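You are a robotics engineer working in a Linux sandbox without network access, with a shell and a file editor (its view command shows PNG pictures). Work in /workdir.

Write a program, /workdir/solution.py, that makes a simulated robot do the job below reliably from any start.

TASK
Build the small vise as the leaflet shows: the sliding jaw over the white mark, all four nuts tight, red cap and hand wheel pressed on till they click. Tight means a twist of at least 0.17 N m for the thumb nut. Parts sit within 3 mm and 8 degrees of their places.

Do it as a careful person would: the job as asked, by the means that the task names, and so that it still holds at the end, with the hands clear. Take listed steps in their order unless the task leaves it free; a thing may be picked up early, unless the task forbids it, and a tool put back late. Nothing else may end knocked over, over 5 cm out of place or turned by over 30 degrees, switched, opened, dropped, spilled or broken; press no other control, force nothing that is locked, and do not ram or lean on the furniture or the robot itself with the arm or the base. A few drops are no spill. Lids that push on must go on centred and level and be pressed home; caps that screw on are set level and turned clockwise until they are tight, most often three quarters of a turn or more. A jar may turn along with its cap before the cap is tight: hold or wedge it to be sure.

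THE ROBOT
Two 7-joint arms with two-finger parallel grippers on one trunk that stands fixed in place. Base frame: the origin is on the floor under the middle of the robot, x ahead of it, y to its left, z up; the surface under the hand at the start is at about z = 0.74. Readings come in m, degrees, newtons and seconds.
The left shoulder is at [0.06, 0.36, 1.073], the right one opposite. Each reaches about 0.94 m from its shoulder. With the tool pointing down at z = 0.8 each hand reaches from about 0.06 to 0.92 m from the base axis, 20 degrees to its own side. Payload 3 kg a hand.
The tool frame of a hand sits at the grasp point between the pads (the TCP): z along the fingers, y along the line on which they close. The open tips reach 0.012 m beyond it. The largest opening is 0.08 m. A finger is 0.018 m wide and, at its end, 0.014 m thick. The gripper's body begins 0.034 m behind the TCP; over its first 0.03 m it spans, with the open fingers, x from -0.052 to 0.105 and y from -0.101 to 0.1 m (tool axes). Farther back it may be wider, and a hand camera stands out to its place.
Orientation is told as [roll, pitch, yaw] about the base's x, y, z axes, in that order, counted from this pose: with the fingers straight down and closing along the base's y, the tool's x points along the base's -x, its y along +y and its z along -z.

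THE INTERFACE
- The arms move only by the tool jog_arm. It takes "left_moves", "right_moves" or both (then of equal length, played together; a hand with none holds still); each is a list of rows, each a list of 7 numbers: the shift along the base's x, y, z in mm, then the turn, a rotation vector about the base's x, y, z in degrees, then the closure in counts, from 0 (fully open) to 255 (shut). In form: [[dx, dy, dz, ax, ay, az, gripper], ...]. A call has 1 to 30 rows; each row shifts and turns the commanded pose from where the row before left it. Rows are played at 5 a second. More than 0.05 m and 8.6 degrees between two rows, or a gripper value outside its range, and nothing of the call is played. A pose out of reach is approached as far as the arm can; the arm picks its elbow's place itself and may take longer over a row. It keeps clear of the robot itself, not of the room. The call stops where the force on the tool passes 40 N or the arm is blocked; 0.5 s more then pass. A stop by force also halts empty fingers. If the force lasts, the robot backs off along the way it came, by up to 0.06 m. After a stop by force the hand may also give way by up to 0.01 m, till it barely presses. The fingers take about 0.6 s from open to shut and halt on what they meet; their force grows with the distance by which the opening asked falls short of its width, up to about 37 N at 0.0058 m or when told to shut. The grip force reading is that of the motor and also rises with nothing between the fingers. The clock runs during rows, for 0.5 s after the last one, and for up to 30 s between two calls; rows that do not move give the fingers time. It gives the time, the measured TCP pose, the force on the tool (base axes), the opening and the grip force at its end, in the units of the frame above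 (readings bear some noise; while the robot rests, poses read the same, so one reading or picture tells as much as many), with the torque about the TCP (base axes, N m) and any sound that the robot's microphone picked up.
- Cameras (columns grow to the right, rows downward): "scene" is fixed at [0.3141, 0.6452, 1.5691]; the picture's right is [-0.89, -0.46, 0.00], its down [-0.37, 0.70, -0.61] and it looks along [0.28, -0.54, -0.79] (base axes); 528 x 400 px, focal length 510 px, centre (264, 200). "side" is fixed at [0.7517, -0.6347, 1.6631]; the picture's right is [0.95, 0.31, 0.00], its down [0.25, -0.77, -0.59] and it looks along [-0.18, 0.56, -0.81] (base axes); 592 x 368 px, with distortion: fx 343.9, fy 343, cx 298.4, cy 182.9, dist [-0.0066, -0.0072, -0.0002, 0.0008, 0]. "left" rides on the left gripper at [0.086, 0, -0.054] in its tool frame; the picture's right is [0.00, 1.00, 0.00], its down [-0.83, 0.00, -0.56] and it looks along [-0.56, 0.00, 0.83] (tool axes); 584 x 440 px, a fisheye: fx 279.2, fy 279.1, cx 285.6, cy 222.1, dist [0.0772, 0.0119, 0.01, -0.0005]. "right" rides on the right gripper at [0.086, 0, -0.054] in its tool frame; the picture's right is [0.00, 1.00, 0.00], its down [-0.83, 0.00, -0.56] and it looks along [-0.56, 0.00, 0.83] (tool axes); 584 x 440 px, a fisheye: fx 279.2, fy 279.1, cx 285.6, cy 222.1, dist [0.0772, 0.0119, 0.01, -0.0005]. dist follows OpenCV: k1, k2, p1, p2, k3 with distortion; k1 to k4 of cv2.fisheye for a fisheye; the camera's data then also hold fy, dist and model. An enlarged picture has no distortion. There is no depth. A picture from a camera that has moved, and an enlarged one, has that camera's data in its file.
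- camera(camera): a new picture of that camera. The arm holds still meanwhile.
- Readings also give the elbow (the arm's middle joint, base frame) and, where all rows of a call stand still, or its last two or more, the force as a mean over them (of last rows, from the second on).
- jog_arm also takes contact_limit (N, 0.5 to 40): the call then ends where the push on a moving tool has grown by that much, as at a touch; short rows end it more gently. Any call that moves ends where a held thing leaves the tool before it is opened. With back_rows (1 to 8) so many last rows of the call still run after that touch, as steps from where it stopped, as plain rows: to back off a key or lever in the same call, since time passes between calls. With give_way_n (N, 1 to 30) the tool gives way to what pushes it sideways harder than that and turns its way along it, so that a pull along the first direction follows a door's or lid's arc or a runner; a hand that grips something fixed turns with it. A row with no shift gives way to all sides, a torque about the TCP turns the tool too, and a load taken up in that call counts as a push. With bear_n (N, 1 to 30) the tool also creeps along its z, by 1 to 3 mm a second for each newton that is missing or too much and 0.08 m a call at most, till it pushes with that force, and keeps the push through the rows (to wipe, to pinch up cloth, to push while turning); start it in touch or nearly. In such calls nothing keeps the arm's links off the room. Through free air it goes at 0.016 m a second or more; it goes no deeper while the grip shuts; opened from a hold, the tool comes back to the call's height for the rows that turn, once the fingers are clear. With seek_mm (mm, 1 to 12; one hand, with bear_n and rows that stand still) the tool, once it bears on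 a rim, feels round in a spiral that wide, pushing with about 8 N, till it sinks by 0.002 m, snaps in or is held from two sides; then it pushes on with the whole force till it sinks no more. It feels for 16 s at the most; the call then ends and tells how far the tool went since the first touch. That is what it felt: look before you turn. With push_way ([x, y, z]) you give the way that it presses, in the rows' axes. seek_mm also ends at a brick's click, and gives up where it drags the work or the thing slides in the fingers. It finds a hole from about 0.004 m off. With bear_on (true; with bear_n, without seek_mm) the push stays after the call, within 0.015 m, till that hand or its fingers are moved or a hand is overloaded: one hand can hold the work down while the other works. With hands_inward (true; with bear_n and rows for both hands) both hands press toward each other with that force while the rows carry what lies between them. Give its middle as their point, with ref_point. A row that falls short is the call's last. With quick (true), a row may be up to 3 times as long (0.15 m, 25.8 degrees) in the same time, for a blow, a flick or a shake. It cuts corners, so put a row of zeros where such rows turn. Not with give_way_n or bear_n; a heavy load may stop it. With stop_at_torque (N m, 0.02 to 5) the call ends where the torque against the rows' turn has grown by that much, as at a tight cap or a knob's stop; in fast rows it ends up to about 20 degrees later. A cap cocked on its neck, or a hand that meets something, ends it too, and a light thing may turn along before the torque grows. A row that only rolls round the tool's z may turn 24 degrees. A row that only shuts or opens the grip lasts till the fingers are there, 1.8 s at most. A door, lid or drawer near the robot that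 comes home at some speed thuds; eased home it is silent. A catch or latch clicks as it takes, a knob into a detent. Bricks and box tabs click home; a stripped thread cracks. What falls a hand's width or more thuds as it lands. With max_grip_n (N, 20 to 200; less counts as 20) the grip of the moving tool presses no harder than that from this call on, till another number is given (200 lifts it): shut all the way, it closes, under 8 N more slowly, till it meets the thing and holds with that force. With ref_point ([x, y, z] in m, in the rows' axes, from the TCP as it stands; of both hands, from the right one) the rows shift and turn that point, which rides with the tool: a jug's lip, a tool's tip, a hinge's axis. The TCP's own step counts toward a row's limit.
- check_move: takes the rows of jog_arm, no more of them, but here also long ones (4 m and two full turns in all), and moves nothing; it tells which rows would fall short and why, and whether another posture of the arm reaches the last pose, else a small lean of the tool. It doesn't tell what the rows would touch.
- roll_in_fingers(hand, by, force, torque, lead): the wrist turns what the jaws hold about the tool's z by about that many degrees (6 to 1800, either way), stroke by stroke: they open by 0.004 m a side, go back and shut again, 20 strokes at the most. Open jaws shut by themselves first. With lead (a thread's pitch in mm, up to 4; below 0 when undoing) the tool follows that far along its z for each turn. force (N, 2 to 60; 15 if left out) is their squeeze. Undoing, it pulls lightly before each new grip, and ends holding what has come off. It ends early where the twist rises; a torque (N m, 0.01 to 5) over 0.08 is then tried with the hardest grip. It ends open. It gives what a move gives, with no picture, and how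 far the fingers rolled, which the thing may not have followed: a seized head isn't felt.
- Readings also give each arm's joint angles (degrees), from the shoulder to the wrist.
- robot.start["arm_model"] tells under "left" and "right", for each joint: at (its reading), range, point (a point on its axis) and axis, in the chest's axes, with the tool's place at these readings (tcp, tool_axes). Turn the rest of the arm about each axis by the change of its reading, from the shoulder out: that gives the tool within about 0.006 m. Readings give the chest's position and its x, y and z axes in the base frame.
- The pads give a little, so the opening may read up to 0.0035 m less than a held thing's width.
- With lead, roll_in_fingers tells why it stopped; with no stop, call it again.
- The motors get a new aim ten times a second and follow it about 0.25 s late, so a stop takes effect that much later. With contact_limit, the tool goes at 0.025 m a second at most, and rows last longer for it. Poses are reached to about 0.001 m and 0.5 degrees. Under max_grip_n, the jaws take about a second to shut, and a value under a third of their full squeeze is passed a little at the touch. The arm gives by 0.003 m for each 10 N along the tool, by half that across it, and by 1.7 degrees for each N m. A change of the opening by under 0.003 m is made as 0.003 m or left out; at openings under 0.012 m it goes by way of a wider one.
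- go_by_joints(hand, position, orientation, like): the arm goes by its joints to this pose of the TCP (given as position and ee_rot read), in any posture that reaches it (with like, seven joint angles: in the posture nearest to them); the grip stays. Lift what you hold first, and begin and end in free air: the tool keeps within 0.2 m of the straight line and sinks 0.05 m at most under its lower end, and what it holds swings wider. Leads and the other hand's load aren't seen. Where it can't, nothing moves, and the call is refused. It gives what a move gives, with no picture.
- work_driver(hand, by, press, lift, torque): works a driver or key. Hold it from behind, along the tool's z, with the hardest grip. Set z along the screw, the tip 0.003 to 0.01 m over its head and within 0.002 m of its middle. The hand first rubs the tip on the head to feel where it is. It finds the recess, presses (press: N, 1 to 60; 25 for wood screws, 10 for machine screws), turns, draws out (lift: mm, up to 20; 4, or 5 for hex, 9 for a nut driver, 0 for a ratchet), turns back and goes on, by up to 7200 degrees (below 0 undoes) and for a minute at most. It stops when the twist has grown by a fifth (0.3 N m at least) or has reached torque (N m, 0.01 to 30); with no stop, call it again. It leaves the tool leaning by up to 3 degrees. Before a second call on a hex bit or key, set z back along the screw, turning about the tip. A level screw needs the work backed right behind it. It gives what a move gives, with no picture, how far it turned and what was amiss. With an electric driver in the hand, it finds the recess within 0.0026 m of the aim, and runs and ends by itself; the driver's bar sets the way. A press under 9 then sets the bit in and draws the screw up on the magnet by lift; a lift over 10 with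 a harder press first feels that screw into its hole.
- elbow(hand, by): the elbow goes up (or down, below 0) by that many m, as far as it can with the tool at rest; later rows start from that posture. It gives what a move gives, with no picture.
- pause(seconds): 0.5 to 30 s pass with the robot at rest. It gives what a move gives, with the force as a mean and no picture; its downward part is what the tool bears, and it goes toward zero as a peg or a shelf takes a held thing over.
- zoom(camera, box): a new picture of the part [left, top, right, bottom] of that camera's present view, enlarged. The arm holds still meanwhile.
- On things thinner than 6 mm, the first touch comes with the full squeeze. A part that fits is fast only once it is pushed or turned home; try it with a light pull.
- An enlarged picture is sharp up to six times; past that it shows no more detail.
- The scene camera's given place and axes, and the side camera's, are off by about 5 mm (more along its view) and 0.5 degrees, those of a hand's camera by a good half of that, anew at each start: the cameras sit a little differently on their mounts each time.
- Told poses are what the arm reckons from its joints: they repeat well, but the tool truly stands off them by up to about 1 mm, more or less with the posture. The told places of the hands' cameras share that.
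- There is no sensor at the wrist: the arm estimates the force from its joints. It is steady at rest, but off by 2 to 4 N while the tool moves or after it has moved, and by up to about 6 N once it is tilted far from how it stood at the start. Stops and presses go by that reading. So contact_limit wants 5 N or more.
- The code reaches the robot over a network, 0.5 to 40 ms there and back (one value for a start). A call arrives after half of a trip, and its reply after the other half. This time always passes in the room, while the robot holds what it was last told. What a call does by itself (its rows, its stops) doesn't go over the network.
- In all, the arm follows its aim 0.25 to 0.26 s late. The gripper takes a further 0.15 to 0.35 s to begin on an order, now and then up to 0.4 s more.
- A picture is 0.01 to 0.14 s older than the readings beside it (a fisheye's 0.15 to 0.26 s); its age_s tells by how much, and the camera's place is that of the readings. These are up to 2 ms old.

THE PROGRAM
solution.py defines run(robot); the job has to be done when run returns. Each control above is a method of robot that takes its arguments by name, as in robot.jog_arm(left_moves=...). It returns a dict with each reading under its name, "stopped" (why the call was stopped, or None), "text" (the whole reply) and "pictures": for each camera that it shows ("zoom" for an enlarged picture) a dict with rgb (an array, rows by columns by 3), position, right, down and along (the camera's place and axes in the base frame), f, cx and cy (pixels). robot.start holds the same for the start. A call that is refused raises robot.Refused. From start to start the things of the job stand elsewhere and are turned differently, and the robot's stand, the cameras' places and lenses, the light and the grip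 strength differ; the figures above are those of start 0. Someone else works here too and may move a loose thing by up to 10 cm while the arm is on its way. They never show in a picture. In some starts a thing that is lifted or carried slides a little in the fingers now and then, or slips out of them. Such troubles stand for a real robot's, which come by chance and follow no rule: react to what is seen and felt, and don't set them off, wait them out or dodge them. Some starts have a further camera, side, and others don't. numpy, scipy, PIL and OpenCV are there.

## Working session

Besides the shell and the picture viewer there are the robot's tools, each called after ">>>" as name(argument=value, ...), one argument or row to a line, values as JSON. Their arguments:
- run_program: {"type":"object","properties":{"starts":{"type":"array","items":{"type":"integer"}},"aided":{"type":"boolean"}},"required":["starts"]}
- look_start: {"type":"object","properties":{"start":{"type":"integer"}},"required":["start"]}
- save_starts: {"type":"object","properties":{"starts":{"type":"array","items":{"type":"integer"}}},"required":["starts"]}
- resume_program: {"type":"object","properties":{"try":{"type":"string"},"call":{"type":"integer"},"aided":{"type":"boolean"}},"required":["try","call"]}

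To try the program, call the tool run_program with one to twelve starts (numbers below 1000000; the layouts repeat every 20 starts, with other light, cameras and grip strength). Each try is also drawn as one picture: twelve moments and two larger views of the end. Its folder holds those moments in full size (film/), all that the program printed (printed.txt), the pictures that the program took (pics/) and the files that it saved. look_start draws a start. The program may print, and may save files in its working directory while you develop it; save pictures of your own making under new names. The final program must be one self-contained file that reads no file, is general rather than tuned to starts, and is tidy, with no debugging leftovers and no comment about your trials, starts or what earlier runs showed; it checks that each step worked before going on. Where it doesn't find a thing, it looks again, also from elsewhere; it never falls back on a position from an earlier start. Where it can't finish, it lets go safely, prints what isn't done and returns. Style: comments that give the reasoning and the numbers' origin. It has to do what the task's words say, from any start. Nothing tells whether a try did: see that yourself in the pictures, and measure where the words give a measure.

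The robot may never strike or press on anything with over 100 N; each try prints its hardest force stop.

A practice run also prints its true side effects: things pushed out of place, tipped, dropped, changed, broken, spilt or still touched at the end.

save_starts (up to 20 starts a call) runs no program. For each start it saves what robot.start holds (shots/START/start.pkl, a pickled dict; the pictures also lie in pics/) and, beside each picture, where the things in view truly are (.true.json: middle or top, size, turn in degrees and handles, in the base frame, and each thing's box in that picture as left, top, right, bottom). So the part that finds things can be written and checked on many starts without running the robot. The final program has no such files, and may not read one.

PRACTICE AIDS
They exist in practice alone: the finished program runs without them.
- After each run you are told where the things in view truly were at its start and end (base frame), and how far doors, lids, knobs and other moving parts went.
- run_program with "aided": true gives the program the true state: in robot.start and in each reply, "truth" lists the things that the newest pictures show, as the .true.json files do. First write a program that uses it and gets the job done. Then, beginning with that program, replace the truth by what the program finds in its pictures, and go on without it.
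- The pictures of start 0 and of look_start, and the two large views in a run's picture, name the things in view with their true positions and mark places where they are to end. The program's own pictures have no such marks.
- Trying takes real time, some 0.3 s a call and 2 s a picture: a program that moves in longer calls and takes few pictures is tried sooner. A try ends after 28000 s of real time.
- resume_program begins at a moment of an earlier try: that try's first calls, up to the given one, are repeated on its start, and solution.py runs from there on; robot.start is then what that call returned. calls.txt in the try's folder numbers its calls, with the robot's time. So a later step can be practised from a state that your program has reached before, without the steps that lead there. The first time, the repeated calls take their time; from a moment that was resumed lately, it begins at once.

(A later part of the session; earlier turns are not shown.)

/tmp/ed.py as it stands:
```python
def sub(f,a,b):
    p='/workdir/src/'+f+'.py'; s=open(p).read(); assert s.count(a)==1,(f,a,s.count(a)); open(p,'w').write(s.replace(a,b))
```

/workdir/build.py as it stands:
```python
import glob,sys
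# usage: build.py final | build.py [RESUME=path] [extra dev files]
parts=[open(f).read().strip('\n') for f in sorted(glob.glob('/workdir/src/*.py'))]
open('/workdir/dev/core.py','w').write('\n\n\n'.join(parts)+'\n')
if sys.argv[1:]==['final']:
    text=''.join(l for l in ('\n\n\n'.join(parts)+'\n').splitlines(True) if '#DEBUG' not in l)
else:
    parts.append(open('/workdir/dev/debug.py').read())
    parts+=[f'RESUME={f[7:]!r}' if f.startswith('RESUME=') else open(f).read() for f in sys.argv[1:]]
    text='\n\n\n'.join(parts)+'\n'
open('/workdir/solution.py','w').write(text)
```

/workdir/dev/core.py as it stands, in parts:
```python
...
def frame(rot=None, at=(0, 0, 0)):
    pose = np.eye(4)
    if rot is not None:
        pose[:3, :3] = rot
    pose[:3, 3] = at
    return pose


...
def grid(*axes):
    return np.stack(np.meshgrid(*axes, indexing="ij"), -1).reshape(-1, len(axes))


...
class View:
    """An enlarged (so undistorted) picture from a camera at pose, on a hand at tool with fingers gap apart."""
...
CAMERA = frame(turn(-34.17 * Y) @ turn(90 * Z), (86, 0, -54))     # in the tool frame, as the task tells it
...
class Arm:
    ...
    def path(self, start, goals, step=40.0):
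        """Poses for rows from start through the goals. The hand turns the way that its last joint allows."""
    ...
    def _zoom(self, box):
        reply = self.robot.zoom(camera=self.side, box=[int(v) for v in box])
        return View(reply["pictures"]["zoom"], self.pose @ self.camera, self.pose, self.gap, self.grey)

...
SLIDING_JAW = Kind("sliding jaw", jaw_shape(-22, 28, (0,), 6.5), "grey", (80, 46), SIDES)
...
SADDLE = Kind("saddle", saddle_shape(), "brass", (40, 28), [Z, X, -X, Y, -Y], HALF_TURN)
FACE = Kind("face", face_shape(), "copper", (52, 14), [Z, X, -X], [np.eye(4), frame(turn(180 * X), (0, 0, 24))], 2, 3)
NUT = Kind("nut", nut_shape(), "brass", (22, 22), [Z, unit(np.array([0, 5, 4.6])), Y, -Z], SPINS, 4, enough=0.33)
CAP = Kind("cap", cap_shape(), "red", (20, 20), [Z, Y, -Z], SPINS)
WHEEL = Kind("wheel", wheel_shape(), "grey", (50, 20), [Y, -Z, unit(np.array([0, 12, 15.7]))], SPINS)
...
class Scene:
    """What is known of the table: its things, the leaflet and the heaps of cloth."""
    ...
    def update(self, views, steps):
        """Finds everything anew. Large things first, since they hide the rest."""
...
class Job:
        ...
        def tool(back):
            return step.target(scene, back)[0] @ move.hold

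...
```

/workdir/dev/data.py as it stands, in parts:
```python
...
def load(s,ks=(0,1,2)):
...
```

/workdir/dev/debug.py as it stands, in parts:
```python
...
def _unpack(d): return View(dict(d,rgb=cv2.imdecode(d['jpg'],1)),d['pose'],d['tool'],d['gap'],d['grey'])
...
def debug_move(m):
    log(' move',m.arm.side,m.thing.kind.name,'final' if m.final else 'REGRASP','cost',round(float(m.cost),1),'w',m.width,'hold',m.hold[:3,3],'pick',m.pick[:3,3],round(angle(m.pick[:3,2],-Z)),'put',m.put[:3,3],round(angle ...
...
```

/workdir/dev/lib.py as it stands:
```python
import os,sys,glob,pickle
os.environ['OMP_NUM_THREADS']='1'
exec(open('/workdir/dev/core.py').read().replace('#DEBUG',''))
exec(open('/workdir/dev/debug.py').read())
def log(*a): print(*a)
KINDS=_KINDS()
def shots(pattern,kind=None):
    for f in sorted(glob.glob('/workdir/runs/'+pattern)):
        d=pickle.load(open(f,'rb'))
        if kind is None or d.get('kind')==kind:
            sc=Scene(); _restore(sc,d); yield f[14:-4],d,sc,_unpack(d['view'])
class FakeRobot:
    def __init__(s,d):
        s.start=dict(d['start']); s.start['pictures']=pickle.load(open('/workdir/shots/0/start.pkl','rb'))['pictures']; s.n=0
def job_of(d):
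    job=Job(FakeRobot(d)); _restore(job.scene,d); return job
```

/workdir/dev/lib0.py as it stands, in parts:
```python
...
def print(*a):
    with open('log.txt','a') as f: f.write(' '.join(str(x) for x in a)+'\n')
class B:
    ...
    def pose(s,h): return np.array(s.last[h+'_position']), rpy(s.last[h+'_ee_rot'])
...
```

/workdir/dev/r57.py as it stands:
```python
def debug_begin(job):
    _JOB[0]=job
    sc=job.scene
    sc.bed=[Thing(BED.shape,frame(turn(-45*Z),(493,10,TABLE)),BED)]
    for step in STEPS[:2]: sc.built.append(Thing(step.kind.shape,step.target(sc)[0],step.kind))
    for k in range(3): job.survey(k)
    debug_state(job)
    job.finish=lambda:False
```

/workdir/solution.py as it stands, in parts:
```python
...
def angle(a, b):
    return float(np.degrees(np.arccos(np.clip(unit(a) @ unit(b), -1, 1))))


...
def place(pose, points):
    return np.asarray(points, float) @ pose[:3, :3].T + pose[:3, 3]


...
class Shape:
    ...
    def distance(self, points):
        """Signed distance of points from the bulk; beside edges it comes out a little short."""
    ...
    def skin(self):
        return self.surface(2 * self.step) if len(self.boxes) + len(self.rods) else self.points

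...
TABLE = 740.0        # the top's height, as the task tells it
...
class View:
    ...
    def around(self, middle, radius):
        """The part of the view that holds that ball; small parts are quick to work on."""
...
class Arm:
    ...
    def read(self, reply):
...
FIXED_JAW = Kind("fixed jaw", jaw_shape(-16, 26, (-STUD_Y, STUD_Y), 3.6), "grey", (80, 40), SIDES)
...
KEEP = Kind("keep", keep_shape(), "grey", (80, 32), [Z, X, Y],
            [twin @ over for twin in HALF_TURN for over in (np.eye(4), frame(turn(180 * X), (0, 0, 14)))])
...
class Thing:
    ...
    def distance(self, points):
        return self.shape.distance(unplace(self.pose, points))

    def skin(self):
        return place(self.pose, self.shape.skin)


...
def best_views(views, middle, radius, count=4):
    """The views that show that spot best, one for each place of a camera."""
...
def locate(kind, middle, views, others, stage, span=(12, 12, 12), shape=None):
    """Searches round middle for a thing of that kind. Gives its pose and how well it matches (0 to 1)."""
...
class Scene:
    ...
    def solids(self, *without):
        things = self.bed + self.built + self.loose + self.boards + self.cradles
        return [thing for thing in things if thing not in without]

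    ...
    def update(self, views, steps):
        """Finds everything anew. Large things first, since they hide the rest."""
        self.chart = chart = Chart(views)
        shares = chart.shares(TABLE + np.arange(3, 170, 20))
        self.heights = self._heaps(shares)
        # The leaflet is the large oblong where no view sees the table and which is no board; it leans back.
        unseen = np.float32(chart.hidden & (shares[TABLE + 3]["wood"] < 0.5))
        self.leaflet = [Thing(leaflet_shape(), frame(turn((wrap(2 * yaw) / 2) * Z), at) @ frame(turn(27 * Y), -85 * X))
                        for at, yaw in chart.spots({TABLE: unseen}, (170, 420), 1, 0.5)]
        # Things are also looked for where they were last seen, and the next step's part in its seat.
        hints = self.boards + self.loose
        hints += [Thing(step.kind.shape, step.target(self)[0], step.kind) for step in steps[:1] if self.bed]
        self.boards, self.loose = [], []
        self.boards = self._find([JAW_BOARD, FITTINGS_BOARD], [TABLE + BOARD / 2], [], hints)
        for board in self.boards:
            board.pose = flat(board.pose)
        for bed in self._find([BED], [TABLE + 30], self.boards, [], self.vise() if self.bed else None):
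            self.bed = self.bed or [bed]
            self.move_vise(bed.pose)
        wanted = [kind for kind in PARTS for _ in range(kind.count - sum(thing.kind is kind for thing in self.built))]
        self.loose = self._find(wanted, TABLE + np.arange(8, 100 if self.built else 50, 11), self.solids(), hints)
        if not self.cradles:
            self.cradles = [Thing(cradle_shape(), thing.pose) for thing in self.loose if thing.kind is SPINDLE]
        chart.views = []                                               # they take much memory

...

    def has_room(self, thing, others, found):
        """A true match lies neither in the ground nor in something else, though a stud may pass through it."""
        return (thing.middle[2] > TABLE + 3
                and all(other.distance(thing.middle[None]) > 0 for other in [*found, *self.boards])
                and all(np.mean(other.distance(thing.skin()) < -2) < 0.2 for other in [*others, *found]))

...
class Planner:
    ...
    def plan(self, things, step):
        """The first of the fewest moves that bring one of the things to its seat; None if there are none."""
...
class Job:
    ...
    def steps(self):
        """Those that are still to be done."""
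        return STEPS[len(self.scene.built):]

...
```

```bash
cd /workdir; cp final_027.py solution.py; ls runs/029_start57; cut -c1-700 runs/029_start57/log.txt; cat > dev/v57.py <<'E'
exec(open('/workdir/dev/lib.py').read())
f=sorted(glob.glob('/workdir/runs/029_start57/survey*.pkl'))[-1]
d=pickle.load(open(f,'rb')); job=job_of(d); sc=job.scene
views=[_unpack(v) for v in d['views']]
at=np.array([431,72,823.])
out=[]
for v in best_views(views,at,45):
    p=v.around(at,90); out.append(cv2.resize(p.rgb[:,:,::-1],(400,400)))
cv2.imwrite('/tmp/m.png',np.hstack(out))
import time
for stage in range(3):
    t=time.time(); pose,share=locate(KEEP,at+(6,-5,4),best_views(views,at,45),sc.solids(),stage,(20,20,20))
    print(stage,place(pose,KEEP.shape.middle),angle(pose[:3,2],Z),share,sc.has_room(Thing(KEEP.shape,pose),sc.solids(),[]),time.time()-t)
E
python dev/v57.py
```

```text
calls.txt
film
film.png
log.txt
pics
printed.txt
solution.py
state160.pkl
survey108.pkl
survey160.pkl
survey56.pkl
SURVEY bed[492  10 780]/0/0.00 fittings board[ 439 -284  748]/0/0.87 jaw board[444 266 748]/0/0.77 nut[ 554 -221  765]/0/0.74 nut[ 364 -264  764]/1/0.73 nut[ 448 -252  765]/1/0.72 nut[ 306 -238  751]/47/0.70 sliding jaw[374 259 771]/1/0.80 saddle[403 155 789]/0/0.74 face[455 250 768]/1/0.73 face[451 332 768]/1/0.70 cap[ 339 -428  751]/90/0.62 wheel[ 514 -333  776]/90/0.59 keep[431  72 823]/6/0.72
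SURVEY bed[492  10 780]/0/0.00 fittings board[ 439 -284  748]/0/0.87 jaw board[444 266 748]/0/0.86 nut[ 554 -221  764]/0/0.75 nut[ 448 -252  764]/1/0.75 nut[ 365 -264  764]/0/0.72 keep[431  73 824]/6/0.83 sliding jaw[373 259 771]/0/0.82 nut[ 307 -238  750]/47/0.64 saddle[403 155 790]/0/0.78 face[450 332 768]/1/0.73 face[456 250 769]/1/0.72 cap[ 339 -428  751]/90/0.68 wheel[ 515 -332  775]/90/0.57
SURVEY bed[492  10 780]/0/0.00 fittings board[ 439 -284  748]/0/0.87 jaw board[444 266 748]/0/0.79 nut[ 366 -264  764]/3/0.76 nut[ 307 -238  750]/47/0.69 nut[ 554 -221  764]/0/0.69 nut[ 449 -252  764]/0/0.69 sliding jaw[374 259 771]/0/0.79 saddle[403 155 790]/0/0.75 keep[431  72 824]/6/0.73 face[455 250 769]/1/0.71 face[450 332 769]/0/0.69 cap[ 339 -428  751]/89/0.67 wheel[ 514 -333  775]/90/0.63
END False real 199 sim 305
0 [433.08  70.5  817.25] 4.776214623883561 0.5070596472538389 False 0.23166942596435547
1 [432.88  71.55 820.05] 9.96963866065594 0.48525208108608225 False 0.7416975498199463
2 [430.66  71.29 822.75] 177.60615984768077 0.5600271565159007 True 1.3582227230072021
```

View /tmp/m.png

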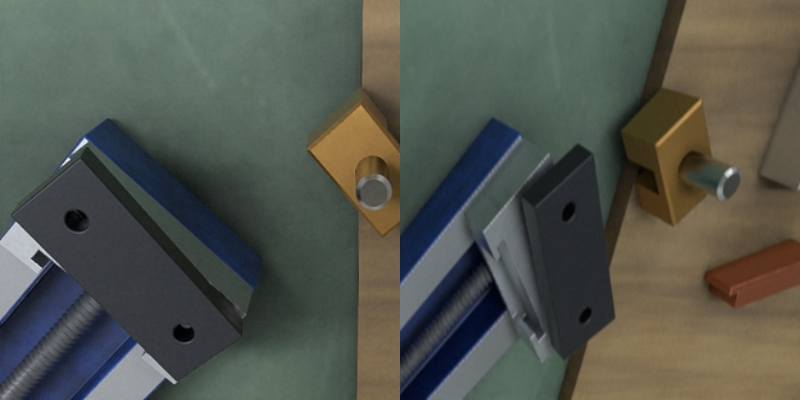

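```bash
cd /workdir && cat > dev/r57b.py <<'E'
PATIENCE=3
_ds=debug_state
def debug_state(job):
    _ds(job)
    if len(job.scene.built)>2:
        global PATIENCE; PATIENCE=0; raise SystemExit
E
python build.py dev/r57b.py
```

```text
(no output)
```

>>> run_program(
  starts=[57],
)

```text
start 57: the program ran to its end; ended at 193 s after 142 calls; force stops 0; side effects: none; picture: runs/030_start57/film.png
truly, at the start (base frame, m): blue vise bed middle [0.493, 0.01, 0.779], turned -45.0 degrees; vise spindle middle [0.543, 0.265, 0.77], turned 179.0 degrees; bronze saddle middle [0.403, 0.155, 0.789], turned -49.0 degrees; fixed jaw middle [0.32, 0.341, 0.771], turned 44.0 degrees; sliding jaw middle [0.373, 0.259, 0.771], turned -90.0 degrees; spindle keep middle [0.32, 0.18, 0.763], turned 119.0 degrees; copper jaw face middle [0.451, 0.332, 0.768], turned -170.0 degrees; copper jaw face middle [0.455, 0.25, 0.768], turned 16.0 degrees; thumb nut middle [0.365, -0.264, 0.763], turned -152.0 degrees; thumb nut middle [0.307, -0.238, 0.75], turned -152.0 degrees; thumb nut middle [0.449, -0.252, 0.763], turned 177.0 degrees; thumb nut middle [0.554, -0.221, 0.763], turned 50.0 degrees; retaining cap middle [0.339, -0.428, 0.751], turned 21.0 degrees; hand wheel middle [0.515, -0.333, 0.774], turned -83.0 degrees; vise leaflet middle [0.752, 0.102, 0.873], turned -89.0 degrees; jaw board middle [0.443, 0.266, 0.754], turned -90.0 degrees
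truly, at the end (base frame, m): blue vise bed middle [0.493, 0.01, 0.779], turned -45.0 degrees; vise spindle middle [0.51, -0.007, 0.775], turned -135.0 degrees; bronze saddle middle [0.403, 0.155, 0.789], turned -49.0 degrees; fixed jaw middle [0.437, 0.065, 0.797], turned -45.0 degrees; sliding jaw middle [0.374, 0.259, 0.771], turned -90.0 degrees; spindle keep middle [0.552, -0.048, 0.789], turned 136.0 degrees; copper jaw face middle [0.451, 0.332, 0.768], turned -170.0 degrees; copper jaw face middle [0.455, 0.25, 0.768], turned 16.0 degrees; thumb nut middle [0.365, -0.264, 0.763], turned -152.0 degrees; thumb nut middle [0.307, -0.238, 0.75], turned -152.0 degrees; thumb nut middle [0.449, -0.252, 0.763], turned 177.0 degrees; thumb nut middle [0.554, -0.221, 0.763], turned 50.0 degrees; retaining cap middle [0.339, -0.428, 0.751], turned 21.0 degrees; hand wheel middle [0.515, -0.333, 0.774], turned -83.0 degrees; vise leaflet middle [0.752, 0.102, 0.873], turned -89.0 degrees; fittings board middle [0.439, -0.284, 0.748], turned -96.0 degrees
```

```bash
cd /workdir && cp final_027.py solution.py; ls runs/030_start57 | grep -v "^d0"; ls runs/027_start57/pics | sed -n 9,130p | grep png | tr '\n' ' '; cat runs/027_start57/pics/136_zoom.json; echo; cat runs/027_start57/pics/000_left.json; grep -v "^   #" runs/030_start57/log.txt | tail -22 | cut -c1-250
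```

```text
calls.txt
film
film.png
log.txt
pics
printed.txt
solution.py
state113.pkl
state142.pkl
state86.pkl
survey58.pkl
006_zoom.png 009_zoom.png 010_zoom.png 011_zoom.png 012_zoom.png 013_zoom.png 014_zoom.png 018_zoom.png 019_zoom.png 020_zoom.png 021_zoom.png 022_zoom.png 023_zoom.png 027_zoom.png 028_zoom.png 029_zoom.png 030_zoom.png 031_zoom.png 032_zoom.png 036_zoom.png 040_zoom.png 041_zoom.png 042_zoom.png 043_zoom.png 044_zoom.png 045_zoom.png 049_zoom.png 050_zoom.png 051_zoom.png 052_zoom.png 053_zoom.png 054_zoom.png 057_zoom.png 058_zoom.png 059_zoom.png 060_zoom.png 061_zoom.png 062_zoom.png 069_zoom.png 083_zoom.png 087_zoom.png 099_zoom.png 104_zoom.png 117_zoom.png 120_zoom.png 131_zoom.png 139_zoom.png 159_zoom.png 160_zoom.png 161_zoom.png 162_zoom.png 163_zoom.png 164_zoom.png 167_zoom.png 168_zoom.png 169_zoom.png 170_zoom.png 171_zoom.png 172_zoom.png 176_zoom.png 177_zoom.png 
{"position": [0.5181, 0.3025, 1.0744], "right": [-0.0022, 1.0, 0.0003], "down": [0.8273, 0.0017, 0.5618], "along": [0.5618, 0.0015, -0.8273], "f": 279.2, "cx": 285.6, "cy": 222.1, "fy": 279.1, "dist": [0.0772, 0.0119, 0.01, -0.0005], "model": "fisheye", "age_s": 0.173}  advanced n 107 pos [433.3  66.7 805.9] off [-0.28 -0.29  0.78] [-0.2   0.3  -0.02] F [-1.9  0.4 -0.5] T [-0.17 -0.25 -0.04] gap 34.2
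   vise [-0.62  0.08 -0.07] r[-0.04  0.02  0.09] [0.71, 0.68, 0.62] z 740.0
   check [ 0.54 -0.32  0.02] -0.2 0.82 rival [0.4  0.49 2.01] 0.65
     pic 8
STEP 2 keep call 113 real 163 sim 143
   inspect keep moved [ 1.19 -0.18  0.69] axis 0.1 up 0.2 share 0.67
     pic 9
   settled True [320.3  180.15 756.  ] r[  0.02  -0.05 -60.79]
 move right keep final cost 3.1 w 32 hold [ 0.   0.  13.5] pick [320.28 180.16 769.5 ] 0 put [552.61 -49.39 795.44] 0
  gripped n 125 pos [320.4 179.3 770.3] off [ 0.12 -0.86  0.8 ] [-0.25 -0.1  -0.11] F [ 0.9 -0.9  1.9] T [ 0.14 -0.03  0.15] gap 31.9
   in hand [-0.26 -0.   -0.73] r[-0.04 -0.14 -0.05] 0.65 [0.65, 0.66, 0.65]
   vise [-1.05 -0.23  0.83] r[ 0.07 -0.03  0.2 ] [0.49, 0.49, 0.35] z 740.8
     pic 10
   in hand [ 0.54  0.05 -0.41] r[0.08 0.29 0.11] 0.66 [0.66, 0.66, 0.64]
   vise [-0.03  0.12 -0.12] r[0.07 0.08 0.21] [0.45, 0.32, 0.45] z 740.7
     pic 11
  lined up n 134 pos [551.6 -49.3 818.1] off [-0.53 -0.79 -0.14] [-0.05 -0.25  0.05] F [ 0.3 -1.2 -1.7] T [0.28 0.05 0.14] gap 31.9
  advanced n 136 pos [552.2 -47.8 796.3] off [0.06 0.65 0.56] [0.09 0.17 0.05] F [ 0.5 -0.9 -1.6] T [0.25 0.07 0.06] gap 31.9
   vise [-0.24 -0.    0.04] r[ 0.05 -0.03 -0.31] [0.55, 0.55, 0.54] z 740.7
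   check [-0.25  0.79 -0.17] 0.4 0.75 rival [-0.24  0.74 -0.08] 0.73
     pic 12
STEP 3 nut call 142 real 210 sim 193cat: runs/027_start57/pics/136_zoom.json: No such file or directory
```

```bash
cd /workdir && cat runs/027_start57/pics/159_zoom.json; echo; cat > dev/v57b.py <<'E'
exec(open('/workdir/dev/lib.py').read())
import json,time
from PIL import Image
d=pickle.load(open('/workdir/runs/030_start57/state113.pkl','rb'))
fs=sorted(glob.glob('/workdir/runs/027_start57/pics/*_zoom.json'),key=lambda f:int(os.path.basename(f).split('_')[0]))
fs=[f for f in fs if int(os.path.basename(f).split('_')[0])>=159]
print(len(fs))
ref=pickle.load(open('/workdir/runs/030_start57/survey58.pkl','rb'))
def told(f):
    j=json.load(open(f)); R=np.c_[j['right'],j['down'],j['along']]; u,_,v=np.linalg.svd(R); return j,frame(u@v,1000*np.array(j['position']))
# told camera in tool frame, from the first survey of 027 (same lookouts as 030's)
first=sorted(glob.glob('/workdir/runs/027_start57/pics/0[0-6]*_zoom.json'))
mount=[inv(ref['views'][0]['tool'])@told(first[1])[1], inv(ref['views'][18]['tool'])@told(first[20])[1]]
print([m[:3,3] for m in mount])
def views_of(k):
    out=[]
    for i,f in enumerate(fs[36*k:36*k+36]):
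        j,T=told(f); s=i//18; tool=T@inv(CAMERA); cam,grey=d['cams'][s]
        out.append(View(dict(j,rgb=np.array(Image.open(f[:-4]+'png').convert('RGB'))),tool@cam,tool,80,grey))
    return out
if __name__=='__main__':
    job=job_of(d); sc=job.scene
    for k in range(4):
        t=time.time(); sc.update(views_of(k),job.steps)
        print(k,round(time.time()-t),' '.join(f"{x.kind.name}{np.round(x.middle).astype(int)}/{getattr(x,'share',(0,0))[0]:.2f}" for x in sc.bed+sc.built+sc.loose))
E
python dev/v57b.py
```

```text
{"position": [0.3766, 0.421, 1.1129], "right": [-0.3389, 0.9409, -0.0023], "down": [0.7755, 0.2808, 0.5654], "along": [0.5326, 0.1898, -0.8248], "f": 527.9, "cx": 716.4, "cy": 652.7, "age_s": 0.181}
396
[array([ 87.49,   0.59, -53.05]), array([ 85.91,   0.6 , -54.05])]
0 21 bed[492  11 779]/0.00 spindle[510  -7 775]/0.00 fixed jaw[436  66 797]/0.00 nut[ 448 -251  764]/0.74 nut[ 554 -221  764]/0.74 nut[ 365 -264  765]/0.73 sliding jaw[373 259 770]/0.84 nut[ 307 -238  750]/0.64 saddle[403 155 789]/0.78 face[449 332 767]/0.75 face[455 251 768]/0.74 cap[ 339 -428  752]/0.69 wheel[ 515 -332  776]/0.57
1 22 bed[492  11 779]/0.00 spindle[510  -7 775]/0.00 fixed jaw[436  66 797]/0.00 nut[ 365 -264  765]/0.75 nut[ 306 -237  750]/0.70 nut[ 554 -220  764]/0.70 nut[ 448 -251  764]/0.70 sliding jaw[373 260 771]/0.76 saddle[403 156 789]/0.75 face[455 251 768]/0.70 face[450 333 768]/0.69 cap[ 339 -428  752]/0.66 wheel[ 514 -332  775]/0.63
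2 21 bed[492  11 780]/0.00 spindle[510  -7 776]/0.00 fixed jaw[436  66 798]/0.00 nut[ 554 -221  765]/0.75 nut[ 364 -264  764]/0.75 nut[ 306 -237  751]/0.70 nut[ 448 -251  764]/0.69 sliding jaw[373 260 771]/0.79 face[455 250 768]/0.74 saddle[403 156 789]/0.73 face[450 333 768]/0.72 wheel[ 514 -332  776]/0.61 cap[ 339 -428  752]/0.60
3 22 bed[492  11 779]/0.00 spindle[510  -7 776]/0.00 fixed jaw[436  66 797]/0.00 nut[ 554 -221  765]/0.75 nut[ 448 -251  765]/0.73 nut[ 365 -264  765]/0.73 nut[ 307 -238  750]/0.66 sliding jaw[372 259 770]/0.80 saddle[402 155 790]/0.77 face[449 332 768]/0.73 face[455 251 769]/0.72 cap[ 339 -428  752]/0.69 wheel[ 515 -332  776]/0.56
```

```bash
cd /workdir && cat > dev/v57c.py <<'E'
__name__='x'
exec(open('/workdir/dev/v57b.py').read())
job=job_of(d); sc=job.scene
om=Scene._match
def m(self,kind,at,known,stage,shape):
    r=om(self,kind,at,known,stage,shape)
    if kind is KEEP: print('  stage',stage,'spot',at,'dist',round(norm(at[:2]-(431,72))),'->',None if r[0] is None else place(r[0],kind.shape.middle),round(r[1],2))
    return r
Scene._match=m
views=views_of(0); sc.update(views,job.steps); Scene._match=om
sc.chart.views=views
bed=sc.bed[0].pose; known=sc.solids()
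for kind in (KEEP,SLIDING_JAW,WHEEL,SADDLE,FACE,NUT,CAP):
  t=time.time(); res=[]
  for at in place(bed,grid(np.arange(-90,91,30),(-25,25),(55,85))):
    for stage in range(3):
        pose,share=locate(kind,at,best_views(views,at,kind.shape.radius),known,stage,(16,26,16))
        if pose is not None and sc.has_room(Thing(kind.shape,pose),known,[]): res.append((round(share,2),stage,np.round(place(pose,kind.shape.middle)).tolist()))
  print(kind.name,round(time.time()-t),'s',sorted(res,reverse=True)[:5],flush=True)
E
python dev/v57c.py
```

```text
396
[array([ 87.49,   0.59, -53.05]), array([ 85.91,   0.6 , -54.05])]
  stage 0 spot [374. 266. 770.] dist 202 -> [372.07 264.94 773.65] 0.26
  stage 0 spot [346. 258. 759.] dist 205 -> [361.84 261.19 773.94] 0.27
  stage 0 spot [370. 238. 792.] dist 177 -> [372.1  255.02 787.53] 0.37
  stage 0 spot [398. 250. 770.] dist 181 -> [376.23 261.69 774.52] 0.33
  stage 0 spot [398. 282. 770.] dist 213 -> [378.08 265.05 753.56] 0.28
keep 73 s [(0.81, 2, [430.0, 73.0, 824.0]), (0.81, 1, [430.0, 73.0, 824.0]), (0.81, 0, [430.0, 73.0, 823.0]), (0.53, 2, [587.0, -21.0, 843.0]), (0.51, 1, [482.0, 23.0, 798.0])]
sliding jaw 79 s [(0.6, 2, [490.0, 27.0, 812.0]), (0.57, 1, [446.0, 15.0, 821.0]), (0.52, 1, [484.0, -22.0, 821.0]), (0.52, 1, [458.0, 4.0, 821.0]), (0.49, 1, [415.0, 46.0, 831.0])]
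wheel 21 s [(0.43, 1, [495.0, 18.0, 846.0]), (np.float64(0.37), 1, [456.0, 55.0, 779.0]), (0.33, 0, [424.0, 35.0, 832.0]), (0.31, 1, [450.0, 49.0, 813.0]), (0.29, 0, [450.0, 49.0, 819.0])]
saddle 69 s [(np.float64(0.31), 2, [498.0, 24.0, 828.0]), (np.float64(0.31), 2, [410.0, 58.0, 816.0]), (np.float64(0.3), 2, [483.0, 56.0, 785.0]), (np.float64(0.29), 2, [519.0, -21.0, 830.0]), (np.float64(0.27), 2, [474.0, 48.0, 832.0])]
face 54 s [(np.float64(0.41), 1, [460.0, 69.0, 785.0]), (np.float64(0.39), 2, [447.0, 59.0, 786.0]), (np.float64(0.35), 2, [496.0, 25.0, 831.0]), (np.float64(0.35), 1, [428.0, 22.0, 806.0]), (np.float64(0.34), 0, [443.0, 55.0, 818.0])]
nut 16 s [(np.float64(0.68), 0, [592.0, -11.0, 839.0]), (np.float64(0.64), 1, [591.0, -29.0, 841.0]), (np.float64(0.57), 1, [459.0, 69.0, 781.0]), (np.float64(0.52), 0, [458.0, 69.0, 782.0]), (np.float64(0.43), 0, [453.0, 57.0, 780.0])]
cap 14 s [(np.float64(0.66), 0, [457.0, 67.0, 780.0]), (np.float64(0.47), 1, [585.0, -16.0, 847.0]), (np.float64(0.39), 1, [494.0, 17.0, 837.0]), (np.float64(0.37), 1, [459.0, 88.0, 826.0]), (np.float64(0.34), 1, [436.0, 42.0, 840.0])]
```

```bash
cd /workdir && cat > /tmp/e.py <<'E'
exec(open('/tmp/ed.py').read())
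s='50_scene'
sub(s,'''        if not self.cradles:
''','''        for step in steps[:1]:
            if step.kind.material == "grey" and all(thing.kind is not step.kind for thing in self.loose):
                self.loose += self._find_on_others(step.kind)
        if not self.cradles:
''')
sub(s,'''    def has_room(self, thing, others, found):
''','''    def _find_on_others(self, kind):
        """A grey part that has fallen on the vise or on another grey part makes no spot of its own in the chart.
        So its edges are sought over all of these, in cells of 30 mm; that is slow and only done at need."""
        known, tops = self.solids(), {}
        bearers = [thing for thing in self.bed + self.built + self.loose if thing.kind.material in ("blue", "grey")]
        for x, y, z in (point for thing in bearers for point in thing.skin()):
            cell = 30 * round(x / 30), 30 * round(y / 30)
            tops[cell] = max(tops.get(cell, TABLE), z)
        spots = [np.array([*cell, top + 5]) for cell, top in tops.items()]
        for stage in range(3):
            matches = [locate(kind, at, best_views(self.chart.views, at, kind.shape.radius), known, stage, (17, 17, 28))
                       for at in spots]
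            # Among so many edges false matches are common, but they are poorer, and most hang in the air.
            for pose, share in sorted(matches, key=second, reverse=True):
                thing = Thing(kind.shape, pose, kind)
                thing.share = share, stage  #DEBUG
                if (share > kind.enough * (1.5, 1.4, 1.25)[stage] and self.has_room(thing, known, self.loose)
                        and min(other.distance(thing.skin()).min() for other in bearers) < 3):
                    return [thing]
        return []

    def has_room(self, thing, others, found):
''')
E
python /tmp/e.py && python build.py final && python /tmp/lint.py && cat > dev/v57d.py <<'E'
__name__='x'
exec(open('/workdir/dev/v57b.py').read())
for k in range(3):
    job=job_of(d); sc=job.scene
    t=time.time(); sc.update(views_of(k),job.steps)
    print(k,round(time.time()-t),[(x.middle,x.share) for x in sc.loose if x.kind is KEEP],flush=True)
m=job.planner.plan([x for x in sc.loose if x.kind is KEEP],job.steps[0]); debug_move(m)
E
cat > dev/v57e.py <<'E'
exec(open('/workdir/dev/lib.py').read())
import time
# false positives: the part is really elsewhere, but we search for it on the others
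for f,kind in (('026_start28/survey521',SLIDING_JAW),('026_start28/survey521',KEEP),('026_start28/survey1568',WHEEL),('026_start28/survey58',FIXED_JAW)):
    d=pickle.load(open(f'/workdir/runs/{f}.pkl','rb')); job=job_of(d); sc=job.scene; sc.chart.views=[_unpack(v) for v in d['views']]
    t=time.time(); r=sc._find_on_others(kind); print(f,kind.name,round(time.time()-t),[(x.middle,x.share) for x in r],flush=True)
E
(timeout 560 python dev/v57d.py > /tmp/a.txt 2>&1 & timeout 560 python dev/v57e.py > /tmp/b.txt 2>&1; wait); cat /tmp/a.txt /tmp/b.txt; cp final_027.py solution.py
```

```text
unused local search {'score'}
unused def run
undefined set()
2062 lines; >120: 0 >130: 0 max 120
432 # The materials' hues as log(red / green), log(blue / green), measured against the hand's own grey.
497         light = np.log((cv2.GaussianBlur(np.float32(self.rgb), (0, 0), 1.2) + 4) / np.float32(self.grey + 4))
396
[array([ 87.49,   0.59, -53.05]), array([ 85.91,   0.6 , -54.05])]
0 30 [(array([430.44,  72.96, 823.31]), (0.8067496383618495, 0))]
1 19 [(array([430.1 ,  73.09, 823.74]), (0.7393241391446875, 0))]
2 33 [(array([430.48,  72.87, 823.09]), (0.7136161834742337, 0))]
 move right keep final cost 1.3 w 32 hold [ 0.   0.  13.5] pick [431.04  73.24 829.56] 6 put [551.16 -48.39 795.95] 0
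026_start28/survey521 sliding jaw 157 [(array([367.22,  54.46, 796.13]), (np.float64(0.5779656140529433), 2))]
026_start28/survey521 keep 129 [(array([ 591.77, -115.67,  789.31]), (0.7326511827523328, 2))]
026_start28/survey1568 wheel 40 []
```

```bash
cd /workdir && cat > /tmp/e.py <<'E'
exec(open('/tmp/ed.py').read())
s='50_scene'
sub(s,'''                if (share > kind.enough * (1.5, 1.4, 1.25)[stage] and self.has_room(thing, known, self.loose)
''','''                if (share > 1.4 * kind.enough and self.has_room(thing, self.bed, self.built + self.loose)
''')
E
python /tmp/e.py; python build.py RESUME=/workdir/runs/030_start57/state113.pkl dev/r57b.py; sed -i "s/for f,kind in (.*/for f,kind in (('026_start28\/survey58',FIXED_JAW),('026_start28\/survey521',KEEP)):/" dev/v57e.py; timeout 570 python dev/v57e.py; echo rc $?
```

```text
026_start28/survey58 fixed jaw 350 []
026_start28/survey521 keep 153 []
rc 0
```

>>> resume_program(
  try="027_start57",
  call=133,
)

```text
start 57: the program ran to its end; ended at 321 s after 94 calls; force stops 0; side effects: none; picture: runs/031_start57/film.png
truly, at the start (base frame, m): blue vise bed middle [0.493, 0.01, 0.779], turned -45.0 degrees; vise spindle middle [0.543, 0.265, 0.77], turned 179.0 degrees; bronze saddle middle [0.403, 0.155, 0.789], turned -49.0 degrees; fixed jaw middle [0.32, 0.341, 0.771], turned 44.0 degrees; sliding jaw middle [0.373, 0.259, 0.771], turned -90.0 degrees; spindle keep middle [0.32, 0.18, 0.763], turned 119.0 degrees; copper jaw face middle [0.451, 0.332, 0.768], turned -170.0 degrees; copper jaw face middle [0.455, 0.25, 0.768], turned 16.0 degrees; thumb nut middle [0.365, -0.264, 0.763], turned -152.0 degrees; thumb nut middle [0.307, -0.238, 0.75], turned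 -152.0 degrees; thumb nut middle [0.449, -0.252, 0.763], turned 177.0 degrees; thumb nut middle [0.554, -0.221, 0.763], turned 50.0 degrees; retaining cap middle [0.339, -0.428, 0.751], turned 21.0 degrees; hand wheel middle [0.515, -0.333, 0.774], turned -83.0 degrees; vise leaflet middle [0.752, 0.102, 0.873], turned -89.0 degrees; jaw board middle [0.443, 0.266, 0.754], turned -90.0 degrees
truly, at the end (base frame, m): blue vise bed middle [0.493, 0.01, 0.779], turned -45.0 degrees; vise spindle middle [0.51, -0.008, 0.775], turned -135.0 degrees; bronze saddle middle [0.404, 0.155, 0.789], turned -49.0 degrees; fixed jaw middle [0.438, 0.066, 0.797], turned -45.0 degrees; sliding jaw middle [0.374, 0.259, 0.771], turned -90.0 degrees; spindle keep middle [0.552, -0.049, 0.789], turned 135.0 degrees; copper jaw face middle [0.451, 0.332, 0.768], turned -170.0 degrees; copper jaw face middle [0.456, 0.25, 0.768], turned 16.0 degrees; thumb nut middle [0.365, -0.264, 0.763], turned -152.0 degrees; thumb nut middle [0.307, -0.238, 0.75], turned -152.0 degrees; thumb nut middle [0.449, -0.252, 0.763], turned 177.0 degrees; thumb nut middle [0.554, -0.221, 0.763], turned 50.0 degrees; retaining cap middle [0.339, -0.428, 0.751], turned 21.0 degrees; hand wheel middle [0.515, -0.333, 0.774], turned -83.0 degrees; vise leaflet middle [0.752, 0.102, 0.873], turned -89.0 degrees; fittings board middle [0.439, -0.284, 0.748], turned -96.0 degrees
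keep: it is no longer where it was seen
```

```bash
cd /workdir && python build.py final && python /tmp/lint.py && cp solution.py final_032.py; grep -c "DEBUG" solution.py
```

```text
unused local search {'score'}
unused def run
undefined set()
2062 lines; >120: 0 >130: 0 max 120
432 # The materials' hues as log(red / green), log(blue / green), measured against the hand's own grey.
497         light = np.log((cv2.GaussianBlur(np.float32(self.rgb), (0, 0), 1.2) + 4) / np.float32(self.grey + 4))
0
```

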